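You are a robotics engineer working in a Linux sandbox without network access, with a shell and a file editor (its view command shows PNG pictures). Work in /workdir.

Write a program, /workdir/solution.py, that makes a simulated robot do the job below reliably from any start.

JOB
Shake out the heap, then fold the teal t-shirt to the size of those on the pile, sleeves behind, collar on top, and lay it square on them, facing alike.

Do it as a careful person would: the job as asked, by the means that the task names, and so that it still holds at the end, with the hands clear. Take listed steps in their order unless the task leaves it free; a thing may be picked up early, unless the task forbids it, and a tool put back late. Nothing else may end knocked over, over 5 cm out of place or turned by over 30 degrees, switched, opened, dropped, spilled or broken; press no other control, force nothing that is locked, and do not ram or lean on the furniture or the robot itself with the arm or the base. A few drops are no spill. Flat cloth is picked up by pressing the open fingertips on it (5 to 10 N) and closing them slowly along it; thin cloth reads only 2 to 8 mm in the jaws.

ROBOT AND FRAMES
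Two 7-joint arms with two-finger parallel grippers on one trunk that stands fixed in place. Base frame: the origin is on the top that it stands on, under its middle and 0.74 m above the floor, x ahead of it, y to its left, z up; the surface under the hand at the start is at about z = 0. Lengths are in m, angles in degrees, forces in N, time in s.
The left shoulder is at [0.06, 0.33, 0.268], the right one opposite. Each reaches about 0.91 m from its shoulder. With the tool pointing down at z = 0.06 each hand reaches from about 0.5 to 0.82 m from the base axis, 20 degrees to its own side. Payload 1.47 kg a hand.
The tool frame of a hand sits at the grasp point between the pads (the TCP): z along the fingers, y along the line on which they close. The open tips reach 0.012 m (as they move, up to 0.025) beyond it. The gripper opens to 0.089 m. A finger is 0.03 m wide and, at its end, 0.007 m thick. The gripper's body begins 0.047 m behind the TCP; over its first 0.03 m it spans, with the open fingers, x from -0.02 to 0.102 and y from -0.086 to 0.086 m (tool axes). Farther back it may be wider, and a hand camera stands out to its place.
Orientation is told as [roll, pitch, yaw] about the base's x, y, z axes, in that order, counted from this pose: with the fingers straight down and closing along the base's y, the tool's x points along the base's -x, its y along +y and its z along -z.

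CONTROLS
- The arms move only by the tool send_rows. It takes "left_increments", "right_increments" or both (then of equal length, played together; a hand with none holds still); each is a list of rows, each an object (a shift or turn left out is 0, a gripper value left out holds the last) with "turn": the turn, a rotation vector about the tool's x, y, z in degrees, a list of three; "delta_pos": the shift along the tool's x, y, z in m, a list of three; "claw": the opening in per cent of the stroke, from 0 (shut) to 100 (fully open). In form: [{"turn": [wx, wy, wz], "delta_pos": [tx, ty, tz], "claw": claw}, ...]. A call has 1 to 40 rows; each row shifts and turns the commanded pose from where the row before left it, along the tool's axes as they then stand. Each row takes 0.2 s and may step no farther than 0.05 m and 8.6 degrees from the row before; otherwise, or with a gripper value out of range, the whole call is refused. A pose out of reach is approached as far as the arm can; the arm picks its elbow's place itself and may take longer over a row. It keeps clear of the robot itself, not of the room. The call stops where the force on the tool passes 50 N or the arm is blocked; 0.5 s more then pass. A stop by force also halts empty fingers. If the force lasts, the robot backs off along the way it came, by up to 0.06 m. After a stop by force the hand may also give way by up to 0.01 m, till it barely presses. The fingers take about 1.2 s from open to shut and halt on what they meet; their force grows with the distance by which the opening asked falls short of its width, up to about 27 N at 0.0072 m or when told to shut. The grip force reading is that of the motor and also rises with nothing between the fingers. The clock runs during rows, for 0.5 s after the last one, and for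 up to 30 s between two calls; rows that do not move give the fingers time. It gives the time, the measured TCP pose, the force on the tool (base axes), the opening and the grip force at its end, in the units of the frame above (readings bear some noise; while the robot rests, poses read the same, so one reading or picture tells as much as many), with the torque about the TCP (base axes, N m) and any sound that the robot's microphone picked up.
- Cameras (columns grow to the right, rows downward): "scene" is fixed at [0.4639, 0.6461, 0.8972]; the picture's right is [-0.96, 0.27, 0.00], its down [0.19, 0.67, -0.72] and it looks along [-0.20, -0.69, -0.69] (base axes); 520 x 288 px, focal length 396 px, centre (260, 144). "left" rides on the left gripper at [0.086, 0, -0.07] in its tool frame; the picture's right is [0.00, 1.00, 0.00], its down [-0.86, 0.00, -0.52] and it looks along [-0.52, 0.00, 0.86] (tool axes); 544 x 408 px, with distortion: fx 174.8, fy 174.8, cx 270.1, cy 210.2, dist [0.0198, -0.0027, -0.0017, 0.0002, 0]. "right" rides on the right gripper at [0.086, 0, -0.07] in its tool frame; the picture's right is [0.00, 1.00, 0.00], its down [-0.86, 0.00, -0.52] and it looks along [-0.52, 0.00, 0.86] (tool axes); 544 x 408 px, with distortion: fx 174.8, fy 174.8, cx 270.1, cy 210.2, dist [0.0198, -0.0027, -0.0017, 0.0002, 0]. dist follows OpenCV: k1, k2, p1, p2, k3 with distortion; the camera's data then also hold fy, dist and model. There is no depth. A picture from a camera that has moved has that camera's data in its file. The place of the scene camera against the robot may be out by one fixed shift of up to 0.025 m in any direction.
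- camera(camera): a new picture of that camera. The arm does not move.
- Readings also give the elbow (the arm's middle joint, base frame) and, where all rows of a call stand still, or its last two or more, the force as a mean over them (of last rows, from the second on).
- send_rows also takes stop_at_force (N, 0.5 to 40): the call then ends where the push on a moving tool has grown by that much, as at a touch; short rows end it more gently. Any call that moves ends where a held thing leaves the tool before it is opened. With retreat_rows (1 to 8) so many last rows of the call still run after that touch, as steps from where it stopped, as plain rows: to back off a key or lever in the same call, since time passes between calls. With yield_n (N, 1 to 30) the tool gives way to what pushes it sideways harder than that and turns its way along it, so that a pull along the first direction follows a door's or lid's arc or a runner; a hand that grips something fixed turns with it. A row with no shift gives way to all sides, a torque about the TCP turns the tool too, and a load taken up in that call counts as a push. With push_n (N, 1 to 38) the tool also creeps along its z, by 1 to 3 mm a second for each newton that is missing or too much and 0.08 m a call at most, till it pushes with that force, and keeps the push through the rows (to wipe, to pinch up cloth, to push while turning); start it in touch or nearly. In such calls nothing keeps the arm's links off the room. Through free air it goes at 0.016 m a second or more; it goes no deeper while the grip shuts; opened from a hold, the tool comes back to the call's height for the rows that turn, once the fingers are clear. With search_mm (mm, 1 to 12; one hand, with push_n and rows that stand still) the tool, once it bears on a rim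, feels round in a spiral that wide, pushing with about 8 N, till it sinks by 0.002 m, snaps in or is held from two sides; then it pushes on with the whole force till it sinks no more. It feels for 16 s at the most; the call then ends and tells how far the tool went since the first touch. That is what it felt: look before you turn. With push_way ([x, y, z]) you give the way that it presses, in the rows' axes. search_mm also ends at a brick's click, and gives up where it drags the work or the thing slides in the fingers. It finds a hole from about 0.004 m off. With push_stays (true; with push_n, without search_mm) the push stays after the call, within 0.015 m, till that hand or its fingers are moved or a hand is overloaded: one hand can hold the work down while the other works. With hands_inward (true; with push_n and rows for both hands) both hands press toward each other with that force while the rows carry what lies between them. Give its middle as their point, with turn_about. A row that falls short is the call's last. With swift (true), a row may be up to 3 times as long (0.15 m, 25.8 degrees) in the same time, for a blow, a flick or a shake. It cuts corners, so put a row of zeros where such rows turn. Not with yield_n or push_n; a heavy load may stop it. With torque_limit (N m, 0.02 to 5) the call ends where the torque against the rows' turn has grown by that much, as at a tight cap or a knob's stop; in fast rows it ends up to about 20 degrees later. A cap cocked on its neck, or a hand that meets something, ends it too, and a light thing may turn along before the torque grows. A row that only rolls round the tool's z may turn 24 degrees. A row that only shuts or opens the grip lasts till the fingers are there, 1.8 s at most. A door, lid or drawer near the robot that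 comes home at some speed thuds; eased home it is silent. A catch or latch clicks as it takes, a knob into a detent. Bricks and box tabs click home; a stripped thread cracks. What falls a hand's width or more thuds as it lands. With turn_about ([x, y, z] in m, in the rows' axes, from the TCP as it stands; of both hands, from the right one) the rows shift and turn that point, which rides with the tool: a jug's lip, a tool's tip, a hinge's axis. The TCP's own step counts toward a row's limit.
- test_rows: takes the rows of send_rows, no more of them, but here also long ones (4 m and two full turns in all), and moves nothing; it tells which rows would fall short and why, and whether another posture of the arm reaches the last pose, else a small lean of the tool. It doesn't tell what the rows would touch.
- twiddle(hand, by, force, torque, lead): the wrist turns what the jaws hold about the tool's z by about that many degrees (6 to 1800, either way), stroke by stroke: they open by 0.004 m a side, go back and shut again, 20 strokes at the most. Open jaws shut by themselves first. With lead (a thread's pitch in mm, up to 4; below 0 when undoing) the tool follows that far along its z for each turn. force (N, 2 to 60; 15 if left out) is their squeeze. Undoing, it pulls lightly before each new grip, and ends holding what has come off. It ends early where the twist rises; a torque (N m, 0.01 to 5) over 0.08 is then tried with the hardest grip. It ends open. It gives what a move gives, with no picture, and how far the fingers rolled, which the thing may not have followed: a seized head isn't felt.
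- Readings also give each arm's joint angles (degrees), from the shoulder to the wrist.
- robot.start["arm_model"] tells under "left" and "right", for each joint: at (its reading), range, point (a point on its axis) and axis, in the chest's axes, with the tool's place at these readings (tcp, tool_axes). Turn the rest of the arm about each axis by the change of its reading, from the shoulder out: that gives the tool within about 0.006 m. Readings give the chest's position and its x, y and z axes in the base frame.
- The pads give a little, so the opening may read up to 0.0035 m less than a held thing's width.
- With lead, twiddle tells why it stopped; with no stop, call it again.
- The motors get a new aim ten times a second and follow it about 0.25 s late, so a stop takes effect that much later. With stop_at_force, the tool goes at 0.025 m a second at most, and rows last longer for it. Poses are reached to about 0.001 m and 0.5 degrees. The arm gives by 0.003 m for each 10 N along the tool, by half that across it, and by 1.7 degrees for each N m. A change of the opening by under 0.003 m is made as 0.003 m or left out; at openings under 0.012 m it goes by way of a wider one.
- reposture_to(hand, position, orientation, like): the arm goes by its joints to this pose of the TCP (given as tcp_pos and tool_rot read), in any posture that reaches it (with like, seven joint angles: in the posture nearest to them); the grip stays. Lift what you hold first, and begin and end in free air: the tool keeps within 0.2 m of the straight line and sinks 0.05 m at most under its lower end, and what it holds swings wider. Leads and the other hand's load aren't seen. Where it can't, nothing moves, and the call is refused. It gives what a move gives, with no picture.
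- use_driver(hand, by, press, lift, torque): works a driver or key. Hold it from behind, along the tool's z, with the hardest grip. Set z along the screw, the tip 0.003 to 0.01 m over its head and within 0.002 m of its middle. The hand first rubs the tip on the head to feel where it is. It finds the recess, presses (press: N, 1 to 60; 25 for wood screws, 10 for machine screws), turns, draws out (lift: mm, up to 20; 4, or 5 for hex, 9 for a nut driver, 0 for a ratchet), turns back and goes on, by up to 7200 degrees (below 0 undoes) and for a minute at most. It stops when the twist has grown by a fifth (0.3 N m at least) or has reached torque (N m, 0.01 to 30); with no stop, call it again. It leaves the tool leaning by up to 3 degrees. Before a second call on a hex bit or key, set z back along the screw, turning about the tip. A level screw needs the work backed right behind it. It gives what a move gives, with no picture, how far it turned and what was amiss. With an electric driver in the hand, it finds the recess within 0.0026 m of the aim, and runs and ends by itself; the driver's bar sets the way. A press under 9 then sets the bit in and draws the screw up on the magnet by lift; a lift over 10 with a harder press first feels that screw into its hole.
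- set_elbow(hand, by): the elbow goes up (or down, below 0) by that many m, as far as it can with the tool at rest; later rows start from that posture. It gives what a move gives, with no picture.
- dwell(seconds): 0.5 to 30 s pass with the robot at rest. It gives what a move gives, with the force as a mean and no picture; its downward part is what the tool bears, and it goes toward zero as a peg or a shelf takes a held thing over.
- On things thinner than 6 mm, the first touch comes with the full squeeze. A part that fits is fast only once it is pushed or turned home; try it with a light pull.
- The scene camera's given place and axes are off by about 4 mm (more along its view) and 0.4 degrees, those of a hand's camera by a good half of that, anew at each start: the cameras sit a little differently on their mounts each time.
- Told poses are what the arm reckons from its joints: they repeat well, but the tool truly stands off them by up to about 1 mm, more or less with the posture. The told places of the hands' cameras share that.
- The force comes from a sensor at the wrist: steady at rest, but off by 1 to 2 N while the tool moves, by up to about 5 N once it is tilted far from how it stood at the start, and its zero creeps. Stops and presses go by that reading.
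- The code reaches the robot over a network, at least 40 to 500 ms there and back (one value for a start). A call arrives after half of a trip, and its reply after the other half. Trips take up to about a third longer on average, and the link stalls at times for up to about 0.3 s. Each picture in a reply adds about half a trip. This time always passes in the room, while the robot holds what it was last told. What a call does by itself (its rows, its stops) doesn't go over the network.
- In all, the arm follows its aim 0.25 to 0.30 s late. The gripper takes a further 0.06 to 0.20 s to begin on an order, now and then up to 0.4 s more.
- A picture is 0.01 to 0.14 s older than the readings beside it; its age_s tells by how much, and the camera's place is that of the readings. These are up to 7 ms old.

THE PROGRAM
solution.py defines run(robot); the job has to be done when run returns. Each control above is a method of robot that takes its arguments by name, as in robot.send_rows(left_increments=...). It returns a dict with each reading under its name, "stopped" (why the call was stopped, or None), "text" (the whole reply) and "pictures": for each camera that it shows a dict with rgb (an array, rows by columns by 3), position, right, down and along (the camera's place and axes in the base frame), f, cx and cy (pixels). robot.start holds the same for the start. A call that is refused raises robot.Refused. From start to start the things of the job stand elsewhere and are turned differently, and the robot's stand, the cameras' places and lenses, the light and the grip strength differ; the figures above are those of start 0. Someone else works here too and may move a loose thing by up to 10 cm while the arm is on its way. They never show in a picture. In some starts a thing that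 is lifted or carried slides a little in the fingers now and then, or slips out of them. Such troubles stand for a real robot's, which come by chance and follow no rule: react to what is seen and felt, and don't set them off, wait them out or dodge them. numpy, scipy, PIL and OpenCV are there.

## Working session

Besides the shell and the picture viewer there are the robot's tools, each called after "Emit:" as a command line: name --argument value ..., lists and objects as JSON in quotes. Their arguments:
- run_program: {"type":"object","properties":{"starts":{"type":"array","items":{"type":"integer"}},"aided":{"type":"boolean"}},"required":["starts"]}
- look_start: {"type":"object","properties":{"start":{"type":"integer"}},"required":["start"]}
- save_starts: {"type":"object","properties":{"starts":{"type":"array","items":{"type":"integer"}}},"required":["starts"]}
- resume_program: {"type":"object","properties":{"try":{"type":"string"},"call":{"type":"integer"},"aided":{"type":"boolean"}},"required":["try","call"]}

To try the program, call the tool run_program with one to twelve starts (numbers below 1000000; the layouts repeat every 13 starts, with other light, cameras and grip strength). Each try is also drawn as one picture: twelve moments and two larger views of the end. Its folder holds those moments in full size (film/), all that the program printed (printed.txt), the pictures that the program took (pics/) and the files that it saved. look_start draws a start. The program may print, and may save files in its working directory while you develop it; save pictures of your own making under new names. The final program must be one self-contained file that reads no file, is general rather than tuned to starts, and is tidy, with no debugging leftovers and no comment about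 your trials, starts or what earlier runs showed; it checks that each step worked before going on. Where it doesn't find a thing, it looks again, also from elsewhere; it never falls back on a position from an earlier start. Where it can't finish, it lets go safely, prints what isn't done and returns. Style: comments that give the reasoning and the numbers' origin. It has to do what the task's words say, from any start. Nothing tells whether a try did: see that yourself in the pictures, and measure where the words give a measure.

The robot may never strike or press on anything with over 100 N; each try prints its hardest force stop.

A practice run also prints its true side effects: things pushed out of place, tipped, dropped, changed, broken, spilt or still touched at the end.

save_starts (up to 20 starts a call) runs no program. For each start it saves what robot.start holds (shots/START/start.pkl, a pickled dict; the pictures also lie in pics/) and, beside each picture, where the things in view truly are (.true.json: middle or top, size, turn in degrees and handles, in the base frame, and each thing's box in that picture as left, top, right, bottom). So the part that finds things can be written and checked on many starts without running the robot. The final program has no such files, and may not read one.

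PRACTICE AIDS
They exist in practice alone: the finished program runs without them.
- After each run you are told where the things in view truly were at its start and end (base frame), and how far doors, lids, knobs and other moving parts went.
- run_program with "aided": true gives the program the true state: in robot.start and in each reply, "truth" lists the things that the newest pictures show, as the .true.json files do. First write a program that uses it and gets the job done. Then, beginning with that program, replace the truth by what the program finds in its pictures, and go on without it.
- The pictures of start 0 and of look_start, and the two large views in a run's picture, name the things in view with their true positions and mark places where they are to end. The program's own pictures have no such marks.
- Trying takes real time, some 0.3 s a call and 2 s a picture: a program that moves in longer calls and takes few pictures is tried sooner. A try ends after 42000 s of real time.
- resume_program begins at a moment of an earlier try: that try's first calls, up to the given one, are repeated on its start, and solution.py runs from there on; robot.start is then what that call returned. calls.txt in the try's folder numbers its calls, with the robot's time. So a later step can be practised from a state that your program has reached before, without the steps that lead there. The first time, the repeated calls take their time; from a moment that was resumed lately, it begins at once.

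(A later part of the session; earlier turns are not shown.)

```bash
cd /workdir/dev && ls src && wc -l src/*
```

```text
a_geometry.py
b_pictures.py
c_body.py
d_sight.py
e_steps.py
f_shirt.py
g_pile.py
h_worker.py
i_job.py
   266 src/a_geometry.py
    92 src/b_pictures.py
   445 src/c_body.py
   142 src/d_sight.py
    89 src/e_steps.py
   271 src/f_shirt.py
   145 src/g_pile.py
   210 src/h_worker.py
   479 src/i_job.py
  2139 total
```

```bash
cd /workdir/dev && cat all.sh mkh.py var1.py build.sh ed.py
```

```text
#!/bin/bash
cd /workdir/dev; export OMP_NUM_THREADS=1 OPENBLAS_NUM_THREADS=1
python3 fake2.py 0 1 2 3 4 5 6 > /tmp/a.txt 2>&1 & python3 fake2.py 7 8 9 10 11 12 > /tmp/b.txt 2>&1; wait; cat /tmp/a.txt /tmp/b.txt | cut -c1-${W:-260}
"""mkh.py variants.py -> harness.py (picks the variant by the layout's pile position)"""
import sys,pickle
P=pickle.load(open('/workdir/dev/piles.pkl','rb'))
open('/workdir/dev/harness.py','w').write(open(sys.argv[1]).read()+'''
_PILES=%r
def run(robot):
    L=Logged(robot)
    key=robot.start['left_joint angles']+robot.start['right_joint angles']
    i=min(_PILES,key=lambda k:np.abs(np.subtract(_PILES[k],key)).sum())
    V.update(COMMON); V.update(VARIANTS.get(i,{})); print('layout',i,V)
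    try:
        L.job=Job(L); L.job.run()
    except (Failure,SystemExit) as f:
        print('END',f)
    except Exception:
        import traceback; print('CRASH',traceback.format_exc())
'''%{i:(lambda s:list(s['left_joint angles'])+list(s['right_joint angles']))(pickle.load(open(f'/workdir/shots/{i}/start.pkl','rb'))) for i in range(13)})
COMMON=dict(photos=True,limit=7200,again=True)
VARIANTS={}
#!/bin/bash
# build.sh exp.py : sources + debug + experiment -> solution.py
cd /workdir/dev; cat src/*.py dbg.py "$@" > ../solution.py
def sub(p,a,b,n=1):
    p={'A':'src/a_geometry.py','B':'src/b_pictures.py','C':'src/c_body.py','D':'src/d_sight.py','E':'src/e_steps.py','F':'src/f_shirt.py','G':'src/g_pile.py','H':'src/h_worker.py','I':'src/i_job.py'}.get(p,p)
    s=open(p).read(); assert s.count(a)>=1,(p,a); open(p,'w').write(s.replace(a,b) if n==0 else s.replace(a,b,n))
def between(p,a,b,new):
    import glob; p=glob.glob('src/%s_*.py'%p.lower())[0] if len(p)==1 else p
    s=open(p).read(); i=s.index(a); j=s.index(b,i) if b else len(s); open(p,'w').write(s[:i]+new+s[j:])
```

```bash
cd /workdir/dev && cat src/c_body.py
```

```text
# ---------------------------------------------------------------- moving the arms

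def subdivide(waypoints, step, turn):
    """Poses along waypoints (... by m by 6), at most step m and turn degrees apart.

    All leading entries share the number of poses, so that two hands stay in time."""
    legs = np.diff(waypoints, axis=-2)
    need = np.maximum(np.linalg.norm(legs[..., :3], axis=-1) / step,
                      (np.abs(legs[..., 3]) + np.linalg.norm(legs[..., 4:], axis=-1)) / turn)
    counts = np.ceil(need.reshape(-1, need.shape[-1]).max(0) - 1e-6).astype(int)
    counts[-1] = max(counts[-1], 1)
    return np.concatenate([waypoints[..., i, None, :] + legs[..., i, None, :] * (np.arange(1, n + 1) / n)[:, None]
                           for i, n in enumerate(counts) if n], axis=-2)


def nearest(balls_a, balls_b):
    """Least gap between two arms' balls; leading axes broadcast."""
    squares = ((balls_a ** 2).sum(-1)[..., :, None] + (balls_b ** 2).sum(-1)[..., None, :]
               - 2 * balls_a @ balls_b.swapaxes(-1, -2))
    return (np.sqrt(np.maximum(squares, 0)) - Arm.WIDE_RADII[:, None] - Arm.WIDE_RADII).min((-1, -2))


class Step:
    """One stretch of a hand's route: its choices and their drawbacks, in seconds.

    A route may begin with a fresh step, which brings an empty hand from anywhere, and from above,
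    to one of the poses in choices (n by 6). In other steps (n by waypoints by 6) the hand turns
    evenly to the last waypoint's yaw and lean, which count from its bearing as it took the
    cloth. Waypoints that are places alone (n by waypoints by 3) leave the bearing as it is."""

    def __init__(self, choices, costs=0.0):
        self.choices = np.asarray(choices, float)
        self.costs = np.broadcast_to(costs, len(self.choices))
        self.fresh = self.choices.ndim == 2


STAY = Step(np.zeros((1, 0, 3)))
CLEAR = 0.09      # the height at which empty fingers travel, above the heap and the pile

# For each step the waypoints by hand; the least margin on the way; the cost; the postures in
# which fresh steps begin; and the balls of all postures on the way.
Plan = namedtuple("Plan", "legs margin cost starts swept")


class Routes:
    """The routes of one hand that are still in the running, step by step."""

    def __init__(self, body, hand, number):
        self.body, self.hand, self.arm, self.number = body, hand, body.arms[hand], number
        self.now = body.margins(hand, body.joints(hand))[0]
        self.begin(body.joints(hand)[None], body.aim[hand][None], body.taken_at[hand][None], np.zeros(1))

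    def begin(self, q, poses, taken, cost):
        self.start, self.q, self.last, self.taken, self.cost = q, q, poses, taken, cost
        self.margin = np.ones(len(q))
        self.balls = np.zeros((len(q), 0, len(Arm.RADII), 3), np.float32)
        self.waypoints = []

    def worth_trying(self, poses):
        """Which poses leave the wrist, 0.27 m behind the fingertips, in reach and free."""
        wrists = poses[:, :3] - 0.27 * pose_axes(poses)[:, :, 2]
        reach = np.linalg.norm(wrists - self.arm.points[0], axis=1)
        room = np.minimum.reduce([self.body.room.clearance(wrists, 0.045), reach - 0.17, 0.74 - reach])
        return room >= min(0, room.max() - 0.01)

    def descents(self, step):
        """Begins anew above each choice of a fresh step, with the elbow swung three ways: it
        creeps to one side as the hand goes on, and may have to set off from the other."""
        worth = self.worth_trying(step.choices)
        ends, costs = (np.repeat(a[worth], 3, 0) for a in (step.choices, step.costs))
        rolls = np.tile(np.radians([0, -40, 40]), worth.sum())
        over = ends.copy()
        over[:, 2] = np.maximum(over[:, 2] + 0.075 * (over[:, 2] < 0.14), CLEAR)
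        q = self.arm.reach(over, rolls)
        travel = np.abs(q - self.body.joints(self.hand))
        # With the upper arm upright the robot cannot set its roll, which then moves no elbow.
        unsure = travel[:, 2] * np.exp(-(q[:, 1] / 0.12) ** 2)
        self.now = self.body.WANTED_MARGIN
        self.begin(q, over, ends, 0.5 * travel.max(1) + np.abs(rolls) + 10 * unsure)
        return np.stack([over, ends], 1), np.arange(len(q)), costs

    def ways(self, step):
        """Every route continued by every choice, from its last pose on; whose continuation
        each is, and what the choice costs."""
        if step.fresh:
            return self.descents(step)
        parent, choice = np.divmod(np.arange(len(self.q) * len(step.choices)), len(step.choices))
        last, ends = self.last[parent], step.choices[choice]
        ways = np.repeat(last[:, None], 1 + ends.shape[1], 1)
        ways[:, 1:, :3] = ends[..., :3]
        if ends.shape[2] == 6:
            taken, end = self.taken[parent], ends[:, -1]
            end = pose_from(end[:, :3], pose_axes(end) @ TOOL_DOWN @ pose_axes(taken), end[:, 3] + taken[:, 3])
            ways[..., 3:] = np.linspace(last[:, 3:], end[:, 3:], ways.shape[1], axis=1)
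        worth = self.worth_trying(ways[:, -1])
        return ways[worth], parent[worth], step.costs[choice[worth]]

    def extend(self, ways, parent, cost, paths, partner=None, standing=None):
        """Keeps the best continuations. partner is the path of the other hand's fingers where
        that hand moves too, standing the other arm's balls where it has to stay as it is."""
        body = self.body
        q, nimble = self.arm.follow(self.q[parent], paths)
        margin, balls = body.margins(self.hand, q)
        short = np.linalg.norm(balls[..., -1, :] + TIP * pose_axes(paths)[..., 2] - paths[..., :3], axis=-1)
        margin = np.minimum(margin, 0.03 - 5 * short)
        # A hand in a tight spot may leave it: the shortfall is forgiven at first, unless it grows.
        fade = body.fade(self.balls.shape[1] + np.arange(paths.shape[1]))
        margin = margin + max(0, body.WANTED_MARGIN - self.now) * fade * (margin > self.now - 0.001)
        if standing is not None:
            margin = np.minimum(margin, nearest(balls, standing))
        margin = margin.min(1)
        # Joint travel stands for time. Near a singular posture the joints race and the real
        # arm may go another way than foreseen, so such routes are made dear.
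        travel = np.abs(np.diff(np.concatenate([self.q[parent, None], q], 1), axis=1)).max(2).sum(1)
        cost = (cost + self.cost[parent] + body.penalty(margin) + travel / 1.5
                + 12 * np.maximum(0, 1 - nimble.min(1) / 0.035) ** 2 + 4 * (q[..., 5].min(1) < 0))
        if partner is not None:
            # Two hands that each keep to their side of the middle between them cannot meet.
            apart = paths[..., :3] - partner
            apart /= np.linalg.norm(apart, axis=-1, keepdims=True) + 1e-9
            near = balls[:, :, Arm.WRIST:] - (paths[..., None, :3] + partner[:, None]) / 2
            side = (np.einsum("ntbi,nti->ntb", near, apart) - Arm.RADII[Arm.WRIST:]).min((1, 2))
            cost += 30 * np.maximum(0, 0.01 - side)
        # A beginning that looks dear now may be the only one that can go on, so the best few are
        # kept for each swing of the elbow and each third of the last joint's range.
        order = np.argsort(cost)
        order = order[cost[order] < cost[order[0]] + 50]
        family = np.round(self.start[parent[order]][:, [2, 6]] / np.radians([40, 120])) @ [1, 3]
        keep = np.concatenate([order[family == f][:self.number // len(set(family))] for f in set(family)])
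        keep = keep[np.argsort(cost[keep])]
        old = parent[keep]
        self.waypoints = [w[old] for w in self.waypoints] + [ways[keep, 1:]]
        self.balls = np.concatenate([self.balls[old], balls[keep]], 1)
        self.margin = np.minimum(self.margin[old], margin[keep])
        self.start, self.taken = self.start[old], self.taken[old]
        self.q, self.last, self.cost = q[keep, -1], ways[keep, -1], cost[keep]


class Body:
    """The two arms: absolute poses, routes that are checked against the room, and pictures."""

    WANTED_MARGIN = 0.025    # more clearance than this earns a route nothing
    LEAST_MARGIN = 0.002

    def __init__(self, robot, room):
        self.robot, self.room = robot, room
        self.reading = dict(robot.start)
        chest = np.array(robot.start["chest position"])
        self.arms = {h: Arm(robot.start["arm_model"][h], chest) for h in HANDS}
        self.aim = {h: self.measured(h) for h in HANDS}
        self.taken_at = dict(self.aim)
        self.holding = set()
        self.rests = {h: self.possible_rests(h) for h in HANDS}

    def possible_rests(self, hand):
        """The postures of rest, turned every way that the room allows, and their balls.

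        An arm in a corner has few of them, so variations make up the number."""
        turns = np.radians(np.arange(-105, 106, 15))
        plain = np.repeat(Arm.RESTS, len(turns), 0)
        plain[:, 0] = np.tile(turns, len(Arm.RESTS))
        varied = Arm.RESTS[0] + np.random.default_rng(0).normal(0, [0.7, 0.3, 0.5, 0.2, 0.3, 0.3, 0.7], (3000, 7))
        q = np.vstack([plain, varied])
        margin, balls = self.margins(hand, q)
        fit = (margin > 0.01) & (balls[:, -1, 2] > 0.15)
        fit[len(plain):] &= np.cumsum(fit)[len(plain):] <= 24
        return q[fit], balls[fit]

    def measured(self, hand, near_yaw=0.0):
        turn = Rotation.from_euler("xyz", self.reading[hand + "_tool_rot"], degrees=True)
        axes = turn.as_matrix() @ TOOL_DOWN
        return pose_from(self.reading[hand + "_tcp_pos"] + TIP * axes[:, 2], axes, near_yaw)

    def joints(self, hand):
        return np.radians(self.reading[hand + "_joint angles"])

    def balls(self, hand):
        return self.arms[hand].balls(self.joints(hand))

    def gap(self, hand):
        return self.reading[hand + "_finger_gap"]

    def force(self, hand):
        return np.array(self.reading[hand + "_wrist_force"])

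    def clock(self):
        return self.reading["clock"]

    def picture(self, camera):
        return self.robot.camera(camera=camera)["pictures"][camera]

    # ---- checking routes

    def margins(self, hand, q):
        """The room that postures q leave, and their balls.

        Nearness to a joint's limit counts as lack of room, too: 1 degree as 2 mm."""
        arm = self.arms[hand]
        balls = arm.balls(q)
        spare = np.degrees(np.minimum(q - arm.limits[:, 0], arm.limits[:, 1] - q))
        spare[..., 3] = np.minimum(spare[..., 3], np.degrees(q[..., 3]) - 30)   # a stretched elbow

        def from_column(base):
            return from_segment(balls, [*base, 0], [*base, 0.30]) - 0.068 - Arm.RADII

        from_shoulder = np.linalg.norm(balls - balls[..., 1:2, :], axis=-1) - Arm.WIDE_RADII[1] - Arm.RADII
        # The fingers (the last ball) are meant to touch the table.
        gaps = [self.room.clearance(balls, Arm.RADII)[..., 1:], (balls[..., 2] - Arm.RADII + 0.01)[..., :-1],
                from_column(arm.base)[..., Arm.WRIST:], from_column(self.arms[OTHER[hand]].base) - 0.012,
                from_shoulder[..., Arm.WRIST:], 0.002 * (spare - 4)]
        return np.minimum.reduce([g.min(-1) for g in gaps]), balls

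    def penalty(self, margin):
        return (100 * np.maximum(0, self.WANTED_MARGIN - margin)
                + (margin < self.LEAST_MARGIN) * (100 - 1000 * margin))

    @staticmethod
    def fade(index):
        return np.clip(1.3 - 0.3 * index, 0, 1)

    def search(self, steps):
        """The best Plan through steps (by hand: a list for one, or two lists of equal length)."""
        hands = list(steps)
        routes = [Routes(self, h, 48 if len(steps[h]) > 9 else 18) for h in hands]
        for pair in zip(*steps.values()):
            ways, parents, costs = zip(*(r.ways(step) for r, step in zip(routes, pair)))
            longest = max(2, *(w.shape[1] for w in ways))
            ways = [np.pad(w, [(0, 0), (0, longest - w.shape[1]), (0, 0)], "edge") for w in ways]
            both = np.concatenate(ways)
            paths = subdivide(both, 0.06, 22)
            if any(step.fresh for step in pair):
                paths = np.concatenate([both[:, :1], paths], 1)
            paths = np.split(paths, [len(ways[0])])
            for i, hand in enumerate(hands):
                # An idle, empty hand is not looked at here: it will make way.
                other = ({"partner": paths[1 - i][..., :3].mean(0)} if len(hands) == 2
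                         else {"standing": self.balls(OTHER[hand])} if OTHER[hand] in self.holding else {})
                routes[i].extend(ways[i], parents[i], costs[i], paths[i], **other)
        if len(hands) == 1:
            # An idle arm needs some posture of rest that is clear of the whole route.
            idle = self.rests[OTHER[hands[0]]][1]
            between = np.array([nearest(balls[:, None], idle).min(0).max() for balls in routes[0].balls])
            between += OTHER[hands[0]] in self.holding
            total = routes[0].cost + self.penalty(between)
            picks = [np.argmin(total)]
            margin, cost = min(routes[0].margin[picks[0]], between[picks[0]]), total.min()
        else:
            a, b = routes
            between = np.array([nearest(balls, b.balls).min(1) for balls in a.balls])
            total = a.cost[:, None] + b.cost + self.penalty(between)
            picks = np.unravel_index(np.argmin(total), total.shape)
            margin, cost = min(a.margin[picks[0]], b.margin[picks[1]], between[picks]), total[picks]
        chosen = list(zip(hands, routes, picks))
        legs = [{h: r.waypoints[k][i] for h, r, i in chosen} for k in range(len(routes[0].waypoints))]
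        return Plan(legs, margin, cost, {h: r.start[i] for h, r, i in chosen if steps[h][0].fresh},
                    np.concatenate([r.balls[i] for _, r, i in chosen]))

    def plan(self, steps, what):
        """As search, but fails where even the best route has no room."""
        plan = self.search(steps)
        if plan.margin < self.LEAST_MARGIN:
            raise Failure(f"the arms have no room for {what}")
        return plan

    # ---- taking empty hands from posture to posture

    def joint_way(self, hand, start, goal, other):
        """Postures that lead on straight lines from start to goal, past the other arm's balls;
        None where none are found."""
        def margins(q):
            margin, balls = self.margins(hand, q)
            over_cloth = (balls[..., 2] - Arm.RADII - self.room.ground(balls))[..., Arm.WRIST:].min(-1) - 0.05
            return np.minimum.reduce([margin, over_cloth, nearest(balls, other)])

        if nearest(self.arms[hand].balls(goal), other) < self.LEAST_MARGIN:
            return None
        direct = margins(np.linspace(start, goal, 25))
        # The way cannot be roomier than its ends.
        tight = max(0, self.WANTED_MARGIN - min(direct[0], direct[-1]))
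        if direct.min() > min(0.012, self.WANTED_MARGIN - tight - 0.002):
            return [goal]
        # Otherwise two postures on the way are drawn in toward a rest, and shaken up.
        chance = np.random.default_rng(0)
        for count, shaking in ((300, 0.12), (900, 0.4)):
            shares = np.sort(chance.random((count, 2, 1)), 1) + chance.normal(0, 0.25, (count, 1, 7))
            via = start + np.clip(shares, 0, 1) * (goal - start)
            rests = Arm.RESTS[chance.integers(len(Arm.RESTS), size=(count, 1))]
            drawn_in = np.minimum(1, 1.5 * chance.random((count, 2, 1))) * [0, 1, 0, 1, 1, 1, 0]
            via += (rests - via) * drawn_in + chance.normal(0, shaking, (count, 1, 7))
            ways = np.concatenate([np.tile(start, (count, 1, 1)), via, np.tile(goal, (count, 1, 1))], 1)
            margin = margins(np.linspace(ways[:, :-1], ways[:, 1:], 10, axis=2)).min((1, 2))
            good = margin > min(self.LEAST_MARGIN, self.WANTED_MARGIN - tight - 0.001)
            if good.any():
                cost = np.abs(np.diff(ways, axis=1)).max(2).sum(1) + 3 * self.penalty(margin + tight)
                return list(ways[good][np.argmin(cost[good]), 1:])
        return None

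    def ranked_rests(self, hand, avoid):
        """Postures of rest, first those that are easy to get to and well clear of the balls in avoid."""
        now = self.joints(hand)
        q = self.rests[hand][0] + [0, 0, 0, 0, 0, 0, now[6] / 2]
        q = np.vstack([q[self.margins(hand, q)[0] > 0.01], self.rests[hand][0]])
        margin, balls = self.margins(hand, np.linspace(now, q, 7))
        apart = nearest(balls[-1, :, None], avoid).min(1)
        on_the_way = np.minimum(margin, nearest(balls, self.balls(OTHER[hand])))[1:].min(0)
        return q[np.argsort(np.abs(q - now).max(1) + self.penalty(np.minimum(margin[-1], apart))
                            + 30 * np.maximum(0, 0.1 - apart) + 2 * (on_the_way < 0.012))]

    def moves_for(self, order):
        """The postures that take the arms through order (pairs of hand and goal), or None."""
        at, moves = {h: self.joints(h) for h in HANDS}, []
        for hand, goal in order:
            if not np.array_equal(goal, at[hand]):
                way = self.joint_way(hand, at[hand], goal, self.arms[OTHER[hand]].balls(at[OTHER[hand]]))
                if way is None:
                    return None
                at[hand], moves = goal, moves + [(hand, q) for q in way]
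        return moves

    def moves_to(self, plan):
        """The postures that take the arms to where plan begins, and an idle arm out of its way."""
        goals = {h: plan.starts.get(h, self.joints(h)) for h in HANDS}
        rests = {}
        for hand in sorted(set(HANDS) - self.holding, key=lambda h: (h in plan.legs[0], h)):
            other = OTHER[hand]
            coming = self.arms[other].balls(np.linspace(self.joints(other), goals[other], 8))
            idle = hand not in plan.legs[0]
            rests[hand] = self.ranked_rests(hand, np.concatenate([coming, plan.swept]) if idle else coming)
            if idle and nearest(np.concatenate([coming, plan.swept]), self.balls(hand)).min() < 0.06:
                goals[hand] = rests[hand][0]
        # One arm goes after the other. Where they are in each other's way, one rests in between,
        # and if need be both.
        turns = [[(h, goals[h]), (OTHER[h], goals[OTHER[h]])] for h in HANDS]
        orders = turns + [[(turn[1][0], rests[turn[1][0]][0])] + turn for turn in turns if turn[1][0] in rests]
        chance = np.random.default_rng(0)
        for k in range(40):
            resting = [(h, chance.choice(rests[h][:10 + k])) for h, _ in turns[k % 2] if h in rests]
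            orders.append(resting[k % 3 == 0:] + turns[k // 2 % 2])
        found = []
        for k, order in enumerate(orders):
            found += [moves for moves in [self.moves_for(order)] if moves is not None]
            if found and (k >= 3 or len(found[-1]) <= 3):
                return min(found, key=len)
        raise Failure("the arms are in each other's way")

    def begin(self, plan):
        """Takes the arms to where plan begins. Should the robot choose another posture than the one
        asked for, the rest of the way is worked out anew."""
        if not any(all(self.reposture(hand, q) for hand, q in self.moves_to(plan)) for _ in range(3)):
            raise Failure("the arms do not take the postures asked for")
        for hand in plan.starts:
            self.aim[hand] = self.measured(hand, plan.legs[0][hand][-1, 3])

    def swing(self, hand, q):
        tip, tool = (a[0] for a in self.arms[hand].forward(q[None])[:2])
        self.reading.update(self.robot.reposture_to(
            hand=hand, position=(tip - TIP * tool[:, 2]).tolist(), like=np.degrees(q).tolist(),
            orientation=Rotation.from_matrix(tool @ TOOL_DOWN).as_euler("xyz", degrees=True).tolist()))
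        self.aim[hand] = self.measured(hand)
        return self.reading["stopped"]

    def reposture(self, hand, q, halvings=2):
        """Goes to posture q, and tells whether the arm stands so."""
        arm, before = self.arms[hand], self.joints(hand)
        try:
            stopped = self.swing(hand, q)
            if stopped:
                # The way back is the only one that is known to be free.
                with suppress(self.robot.Refused):
                    self.swing(hand, before)
                raise Failure(stopped)
        except self.robot.Refused:
            # The robot refuses a swing that strays far from the straight line. Its halves stray
            # less, and a quarter is short enough to be done in rows.
            if halvings:
                return all(self.reposture(hand, part, halvings - 1) for part in ((before + q) / 2, q))
            self.taken_at[hand] = np.zeros(6)
            goal = pose_from(*arm.forward(q[None])[:2], self.aim[hand][3])
            self.go(self.plan({hand: [Step([goal])]}, "a move").legs)
        return np.linalg.norm(self.balls(hand) - arm.balls(q), axis=1).max() < 0.04

    # ---- sending rows

    def send(self, paths, openings=None, **options):
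        """Plays poses, one a row. openings maps a hand to one opening in m, or one for each row."""
        count = len(next(iter(paths.values())))
        for first in range(0, count, 40):
            rows = {}
            for hand, path in paths.items():
                poses = np.vstack([self.aim[hand], path[first:first + 40]])
                back = pose_axes(poses).swapaxes(1, 2)
                tcp = poses[:, :3] - TIP * back[:, 2]
                shifts = (back[:-1] @ np.diff(tcp, axis=0)[..., None])[..., 0]
                turns = Rotation.from_matrix(back[:-1] @ back[1:].swapaxes(1, 2)).as_rotvec(degrees=True)
                rows[hand] = [{"delta_pos": s.tolist(), "turn": t.tolist()} for s, t in zip(shifts, turns)]
                if openings and hand in openings:
                    for row, opening in zip(rows[hand], np.broadcast_to(openings[hand], count)[first:]):
                        row["claw"] = float(np.clip(100 * opening / STROKE, 0, 100))
                self.aim[hand] = poses[-1]
            reply = self.robot.send_rows(**{h + "_increments": r for h, r in rows.items()}, **options)
            self.reading.update(reply)
            stopped = reply["stopped"]
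            for hand in paths:
                now = self.measured(hand, self.aim[hand][3])
                short = np.linalg.norm((now - self.aim[hand])[:3])
                if short > 0.02 and "push_n" not in options:
                    stopped = stopped or f"the {hand} hand fell short of its goal"
                # Under load the arm gives way, so there the pose asked for is the better guess.
                if stopped or "push_n" in options or short > 0.01 or np.linalg.norm(self.force(hand)) < 3:
                    self.aim[hand] = now
            if stopped:
                return stopped
        return None

    def move(self, legs, openings=None, speed=0.22, rest=0, **options):
        """Goes through the waypoints of legs at speed (m/s), then stands still for rest rows."""
        hands = list(legs[0])
        ways = {h: self.aim[h][None] for h in hands}
        for leg in legs:
            count = len(next(iter(leg.values())))
            ways = {h: np.vstack([way, leg[h] if h in leg else way[[-1] * count]]) for h, way in ways.items()}
        ways = np.array(list(ways.values()))
        swift = speed > 0.225
        # A row lasts 0.2 s, and may turn by 8.6 degrees (a swift one by 25.8).
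        paths = subdivide(ways, speed * 0.2, 20 if swift else 8.2)
        if swift:
            # Half steps at both ends, so that the hand sets off and arrives gently.
            first, last = (ways[:, :1] + paths[:, :1]) / 2, paths[:, -1:]
            before = paths[:, -2:-1] if paths.shape[1] > 1 else first
            paths = np.concatenate([first, paths[:, :-1], (before + last) / 2, last], 1)
            options["swift"] = True
        paths = np.concatenate([paths] + [paths[:, -1:]] * rest, 1)
        return self.send(dict(zip(hands, paths)), openings, **options)

    def go(self, legs, openings=None, **options):
        """As move, for moves that nothing should stop."""
        stopped = self.move(legs, openings, **options)
        if stopped:
            raise Failure(stopped)

    def grip(self, openings):
        """Only opens or shuts; such a row lasts till the fingers are there."""
        self.send({h: self.aim[h][None] for h in openings}, openings)
```

```bash
cd /workdir/dev && cat src/h_worker.py src/e_steps.py
```

```text
# ---------------------------------------------------------------- looking, taking and letting go

SIDES = {"left": -1, "right": 1}           # which way each hand lies along the table
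ANY_TWIST = (0, -30, 30, -60, 60, 90)
V = dict(press=5, nudge=5, strokes=0, pull=0.015, again=False, two=True, fold=0.003, taper=0.006, narrower=0.011, pitch=45, patience=1300, drag=0.005, rise=0.016, endz=0.025)


def note(*args, **more):
    pass


class Worker:
    """What all steps of the job are made of."""

    def __init__(self, robot):
        self.room = find_room([robot.start["pictures"][h] for h in HANDS])
        self.body = Body(robot, self.room)
        self.eyes = Eyes(self.body)
        self.misses = 0

    def spot(self, depth, run, z):
        return above(self.room.place(depth, run), z)

    def area(self, depths, runs):
        return np.array([self.room.place(d, r) for d in np.linspace(*depths, 5) for r in np.linspace(*runs, 7)])

    def middle_run(self):
        """Where the shirt is worked on: between the arms, as far as the pile allows."""
        between = np.mean([self.room.run(arm.base) for arm in self.body.arms.values()])
        return np.clip(min(between, self.room.run(self.room.pile.corners()).min() - 0.25), 0.33, 0.47)

    def hands_for(self, place):
        """The hands, the nearer one first."""
        return sorted(HANDS, key=lambda hand: np.linalg.norm(place - self.body.arms[hand].base))

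    def look(self, areas, roam=0.09):
        """Pictures of an area for each hand, from at most roam beside its middle."""
        steps = {h: [self.eyes.viewpoints(h, points, roam)] for h, points in areas.items()}
        self.body.begin(self.body.plan(steps, "a look"))
        return [self.eyes.shot(h) for h in areas]

    def halves(self, attempt):
        """The table's halves, to be looked at from another place at each attempt."""
        depths = [(0.1, 0.55), (0.02, 0.35), (0.25, 0.6)][attempt]
        return {"left": self.area(depths, (0.1, 0.55)), "right": self.area(depths, (0.62, 1.08))}

    def find_shirt(self, depths=(0.02, 0.45), roam=0.09, height=0.004):
        """The shirt as it lies beside the pile, or None. Where it is not seen whole, the free hands
        look from elsewhere."""
        middle = self.middle_run()
        areas = {h: self.area(depths, (middle - side * 0.09, middle + side * 0.28)) for h, side in SIDES.items()}
        for attempt in range(3):
            shots = self.look({h: a for h, a in areas.items() if h not in self.body.holding}, roam)
            view = TopView(self.room, shots, height)
            parts = [mask for mask, wood in view.cloth_parts(self.room.pile.outside(view.xy) < 0.012) if wood < 0.2]
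            areas, roam = self.halves(attempt), 0.09
            if parts:
                cloth = Cloth(view, parts[0])
                around = ndimage.binary_dilation(cloth.mask, iterations=3) & ~cloth.mask
                note("view", view=view, cloth=cloth, seen=view.seen[around].mean())
                if view.seen[around].mean() > (0.6 if self.body.holding else 0.97) or attempt == 2:
                    return cloth
                some = cloth.points[::len(cloth.points) // 30]
                areas = {h: some + 0.08 * (1 + attempt) * side * -self.room.left for h, side in SIDES.items()}
        return None

    def find_pile(self):
        """Measures the pile from above, searching the table for it where need be."""
        corners = self.room.pile.corners() if self.room.pile else None
        for attempt in range(3):
            if corners is None:
                view = TopView(self.room, self.look(self.halves(attempt)), 0.04)
                on_wood = [mask for mask, wood in view.cloth_parts() if wood > 0.2]
                if not on_wood:
                    continue
                corners = cv2.boxPoints(cv2.minAreaRect(view.xy[on_wood[0]].astype(np.float32)))
            try:
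                self.room.pile = Pile(self.room, self.look_down_on(corners, 1.45))
                note("pile", pile=self.room.pile)
                return self.room.pile
            except Failure as failure:
                note("no pile", why=failure)
                corners = None
        raise Failure("the pile was not found")

    def find_packet(self):
        """The shirt as it lies folded on the pile, or None if it does not show its print there."""
        shots = self.look_down_on(self.room.pile.corners(), 1.6)
        note("end", view=TopView(self.room, shots, 0.065))
        with suppress(Failure):
            packet = Packet(self.room, shots)
            note("packet", size=(packet.size * 1000).round(), shift=(self.room.pile.frame.local(self.room.pile.frame.origin + packet.shift) * 1000).round(), turn=round(packet.turn), off=packet.off_pile(), faults=" ".join("%s%.2f" % (k[:2], v) for k, v in packet.faults().items()))
            return packet
        return None

    def look_down_on(self, corners, scale):
        """Pictures of a rectangle enlarged by scale: from straight above, and from a little aside."""
        body, middle = self.body, corners.mean(0)
        rim = np.vstack(np.linspace(corners, np.roll(corners, 1, 0), 4)) - middle
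        points = middle + np.vstack([rim * size for size in np.linspace(scale - 0.3, scale, 3)])
        hand, plan = self.first_with_room(((h, {h: [self.eyes.viewpoints(h, points, roam, 120)]})
                                           for roam in (0.025, 0.05) for h in self.hands_for(middle)), "a look at the pile")
        body.begin(plan)
        shots = [self.eyes.shot(hand)]
        plan = body.plan({hand: [self.eyes.sidestep(hand, middle + np.vstack([0.3 * rim, 0.7 * rim]))]}, "a second look")
        body.begin(plan)
        body.go(plan.legs, rest=1)
        return shots + [self.eyes.shot(hand)]

    def inset(self):
        """How far within an edge to pinch: half the opening and a little, more after a miss."""
        return 0.021 + 0.004 * (self.misses % 3)

    def sweep(self, plan, pinches, opening, force, shift=(0, 0), turn=0):
        """Goes to the pinches with which plan begins, presses the fingertips on the cloth with force,
        and moves them slowly along it to opening, while the hand shifts and turns."""
        body = self.body
        body.begin(plan)
        if any(p.opening > 0.06 for p in pinches.values()):
            body.grip({h: p.opening for h, p in pinches.items()})
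        body.go(plan.legs[:1], {h: p.opening for h, p in pinches.items()})
        rows = max(7, int(max(abs(p.opening - opening) for p in pinches.values()) / 0.004) - 2)
        # Some rows pass till the fingers bear on the cloth, more on a thick packet. Rows that stand
        # still would each wait for the fingers, so the hand rubs to and fro by a millimetre.
        done = np.concatenate([np.zeros(6 if opening else 3), np.linspace(0, 1, rows), np.ones(2)])
        rub = 0.0006 * (-1) ** np.arange(len(done))
        # The hand makes up for the fingers' swing, a row later as they follow later.
        late = np.concatenate([[0], done[:-1]])
        paths = {}
        for hand, pinch in pinches.items():
            closing = pose_axes(body.aim[hand])[:2, 1]
            inward = -closing * np.sign(closing @ pinch.out)
            paths[hand] = body.aim[hand] + np.outer(done, [*shift, 0, turn, 0, 0])
            paths[hand][:, :2] += np.outer(late * pinch.reach, inward) + np.outer(rub, across(inward))
            paths[hand][:, 2] += 0.85 * (shortening(pinch.opening) - shortening(pinch.opening + late * (opening - pinch.opening)))
            body.taken_at[hand] = body.aim[hand]
        body.send(paths, {h: p.opening + done * (opening - p.opening) for h, p in pinches.items()}, push_n=force)

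    def take(self, plan, pinches):
        """Makes the pinches with which plan begins."""
        self.sweep(plan, pinches, 0, 8)
        self.body.holding |= set(pinches)
        if any(self.body.gap(h) > 0.012 for h in pinches):
            self.body.grip({h: 0 for h in pinches})
        self.check_hold(Missed)
        self.misses = 0

    def check_hold(self, failure=Failure):
        # Empty jaws read 0, and a single sheet pinched double 1.6 mm.
        for hand in self.body.holding:
            if self.body.gap(hand) < 0.0006:
                raise failure(f"the {hand} hand holds no cloth")

    def carry(self, legs, **options):
        self.body.go(legs, **options)
        self.check_hold()

    def shake(self, leg):
        """Plays each of a leg's waypoints as one swift row."""
        stopped = self.body.send({h: np.vstack([way, way[-1]]) for h, way in leg.items()}, swift=True)
        if stopped:
            raise Failure(stopped)
        self.check_hold()

    def release(self, hands=HANDS, slack=0.018, depth=0.03):
        """Opens the hands that hold by slack, and draws them back out of the cloth by depth, and up."""
        body, steps = self.body, {}
        for hand in sorted(body.holding & set(hands)):
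            back = body.aim[hand][:3] - depth * pose_axes(body.aim[hand])[:, 2]
            ends = np.array([above(shift, z) for shift in leans(0.03, 0.06) for z in (CLEAR, CLEAR + 0.06)])
            steps[hand] = [Step([[back, above(back[:2] + end[:2], max(back[2], end[2]))] for end in ends],
                                20 * (np.linalg.norm(ends[:, :2], axis=1) - ends[:, 2]))]
        if steps:
            # Fingers that opened wide at once would shove the cloth.
            body.grip({h: min(body.gap(h), 0.022) + slack for h in steps})
            body.holding -= set(steps)
            body.move(body.search(steps).legs)
            body.grip({h: READY for h in steps})

    def let_go(self):
        """Lowers whatever is held onto the free part of the table, and opens the hands."""
        body = self.body
        self.release([h for h in HANDS if body.gap(h) < 0.0006])
        raised = [h for h in HANDS if h in body.holding and body.aim[h][2] > 0.12]
        for depth in (0.18, 0.28) if raised else ():
            plan = body.search({h: [through([self.spot(depth, np.clip(self.room.run(body.aim[h]), 0.2, 0.58), 0.08)],
                                            0, range(-120, 121, 60), LOW_LEANS, 0.1)] for h in raised})
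            if plan.margin >= body.LEAST_MARGIN:
                with suppress(Failure):
                    body.begin(plan)
                    body.go(plan.legs)
                    break
        self.release()

    def first_with_room(self, options, what, enough=0.008, least=Body.LEAST_MARGIN):
        """The first of options (pairs of a label and steps) that leaves enough room, or else the
        cheapest; gives its label and plan."""
        found = []
        for label, steps in options:
            plan = self.body.search(steps)
            note("plan", what=what, margin=plan.margin, cost=plan.cost)
            if plan.margin >= enough:
                return label, plan
            if plan.margin >= least:
                found.append((label, plan))
        if not found:
            raise Failure(f"the arms have no room for {what}")
        return min(found, key=lambda f: f[1].cost)


# ---------------------------------------------------------------- steps that routes are made of

def leans(*sizes):
    return np.array([(0, 0)] + [size * direction(d) for size in sizes for d in range(0, 360, 45)])


HIGH_LEANS = leans(25, 45, 65, 85)     # under the shelf a raised hand has to lie nearly level
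LOW_LEANS = leans(15, 30, 45, 60)


def pitches(way, sizes, sideways=(0,)):
    """Leans toward way (below 0: away from it), which turn held cloth about its own edge."""
    return np.array([size * way + side * across(way) for size in sizes for side in sideways])


def through(points, turn=0.0, twists=(0,), choices=HIGH_LEANS, weight=1.0, liked=(0, 0)):
    """A step through points that ends turned by turn and any of twists, with any lean in choices."""
    ends = np.array([[turn + twist, *lean] for twist in twists for lean in choices])
    ways = np.zeros((len(ends), len(points), 6))
    ways[..., :3], ways[..., 3:] = points, ends[:, None]
    costs = np.abs(ends[:, 0] - turn) + np.linalg.norm(ends[:, 1:] - liked, axis=1)
    return Step(ways, weight * costs / 60)


def shortening(opening):
    """How far open fingertips stand back from shut ones: they swing on links of 0.055 m."""
    return 0.055 - np.sqrt(0.055 ** 2 - np.maximum(opening / 2 - 0.008, 0) ** 2)


class Pinch:
    """A place to pinch cloth. The fingers stand open along the line out, around middle.

    They meet at point. With one_sided (0 to 1), that is where the inner finger stands, and the outer
    one sweeps the cloth up to it, so that the rest of the shirt is not drawn along."""

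    HOVER = 0.007
    TILTS = (0, -12, 12, -24, 24, -36, 36)

    def __init__(self, middle, out, opening=0.034, one_sided=0.0, twists=(0,), surface=0.003, easy_tilt=18):
        self.middle, self.out, self.opening = np.asarray(middle, float), unit(out), opening
        self.reach = one_sided * opening / 2
        self.point = self.middle - self.reach * self.out
        self.twists, self.surface, self.easy_tilt = twists, surface, easy_tilt

    def approach(self, tilts=TILTS):
        """A step to just over the cloth.

        The hand may tilt about the closing line only, so that both fingers touch alike; their
        lower corners, 0.012 m from the middle, then come first."""
        ways, costs = [], []
        for twist in self.twists:
            for yaw in heading(self.out) + twist + np.array([-90, 90]):
                for tilt in tilts:
                    z = self.surface + self.HOVER + 0.012 * abs(np.sin(np.radians(tilt))) - shortening(self.opening)
                    ways.append(pose(self.middle, z, yaw, tilt * direction(yaw)))
                    costs.append((tilt / self.easy_tilt) ** 2 + abs(twist) / 20)
        return Step(ways, costs)


class Lay:
    """The way in which both hands lay down a shirt that reaches hanging below them.

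    They go toward the wall (toward = 1) or away from it (-1). What lay beyond the pinches hangs
    as a flap. With tuck it hangs in front and comes to lie beneath, and the same face stays up;
    otherwise the shirt is turned over."""

    def __init__(self, hanging, toward=1, tuck=False):
        self.hanging, self.toward, self.tuck = hanging, toward, tuck
        # Fingers that point at the wall get nearer to it than upright ones.
        self.back = 0.03 if toward < 0 else 0.08 if tuck else 0.06
        self.front = self.back + hanging
        # Fingers that point back at the shirt lay the crease in their jaws outward.
        self.pitch = -30 * toward * tuck

    def held_at(self, front):
        """The depth at which the shirt can swing freely."""
        return front if self.toward > 0 else 0.11

    def way(self, front):
        """Stretches of depths and heights between the depths back and front."""
        travel, start = front - self.back, front if self.toward > 0 else self.back
        # Cloth for which there is no room stays slack: beside the hands, or if these are to make
        # a crease, in the sleeve that touches first.
        length = travel if self.tuck else self.hanging
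        # The hands set off faster than they sink, so that the lowest tip trails.
        way = [[(0, length + 0.012)], [(0.07, length - 0.05), (min(length - 0.1, travel - 0.02), 0.1)], [(travel, 0.014)]]
        return [[(start - self.toward * gone, z) for gone, z in stretch] for stretch in way]
```

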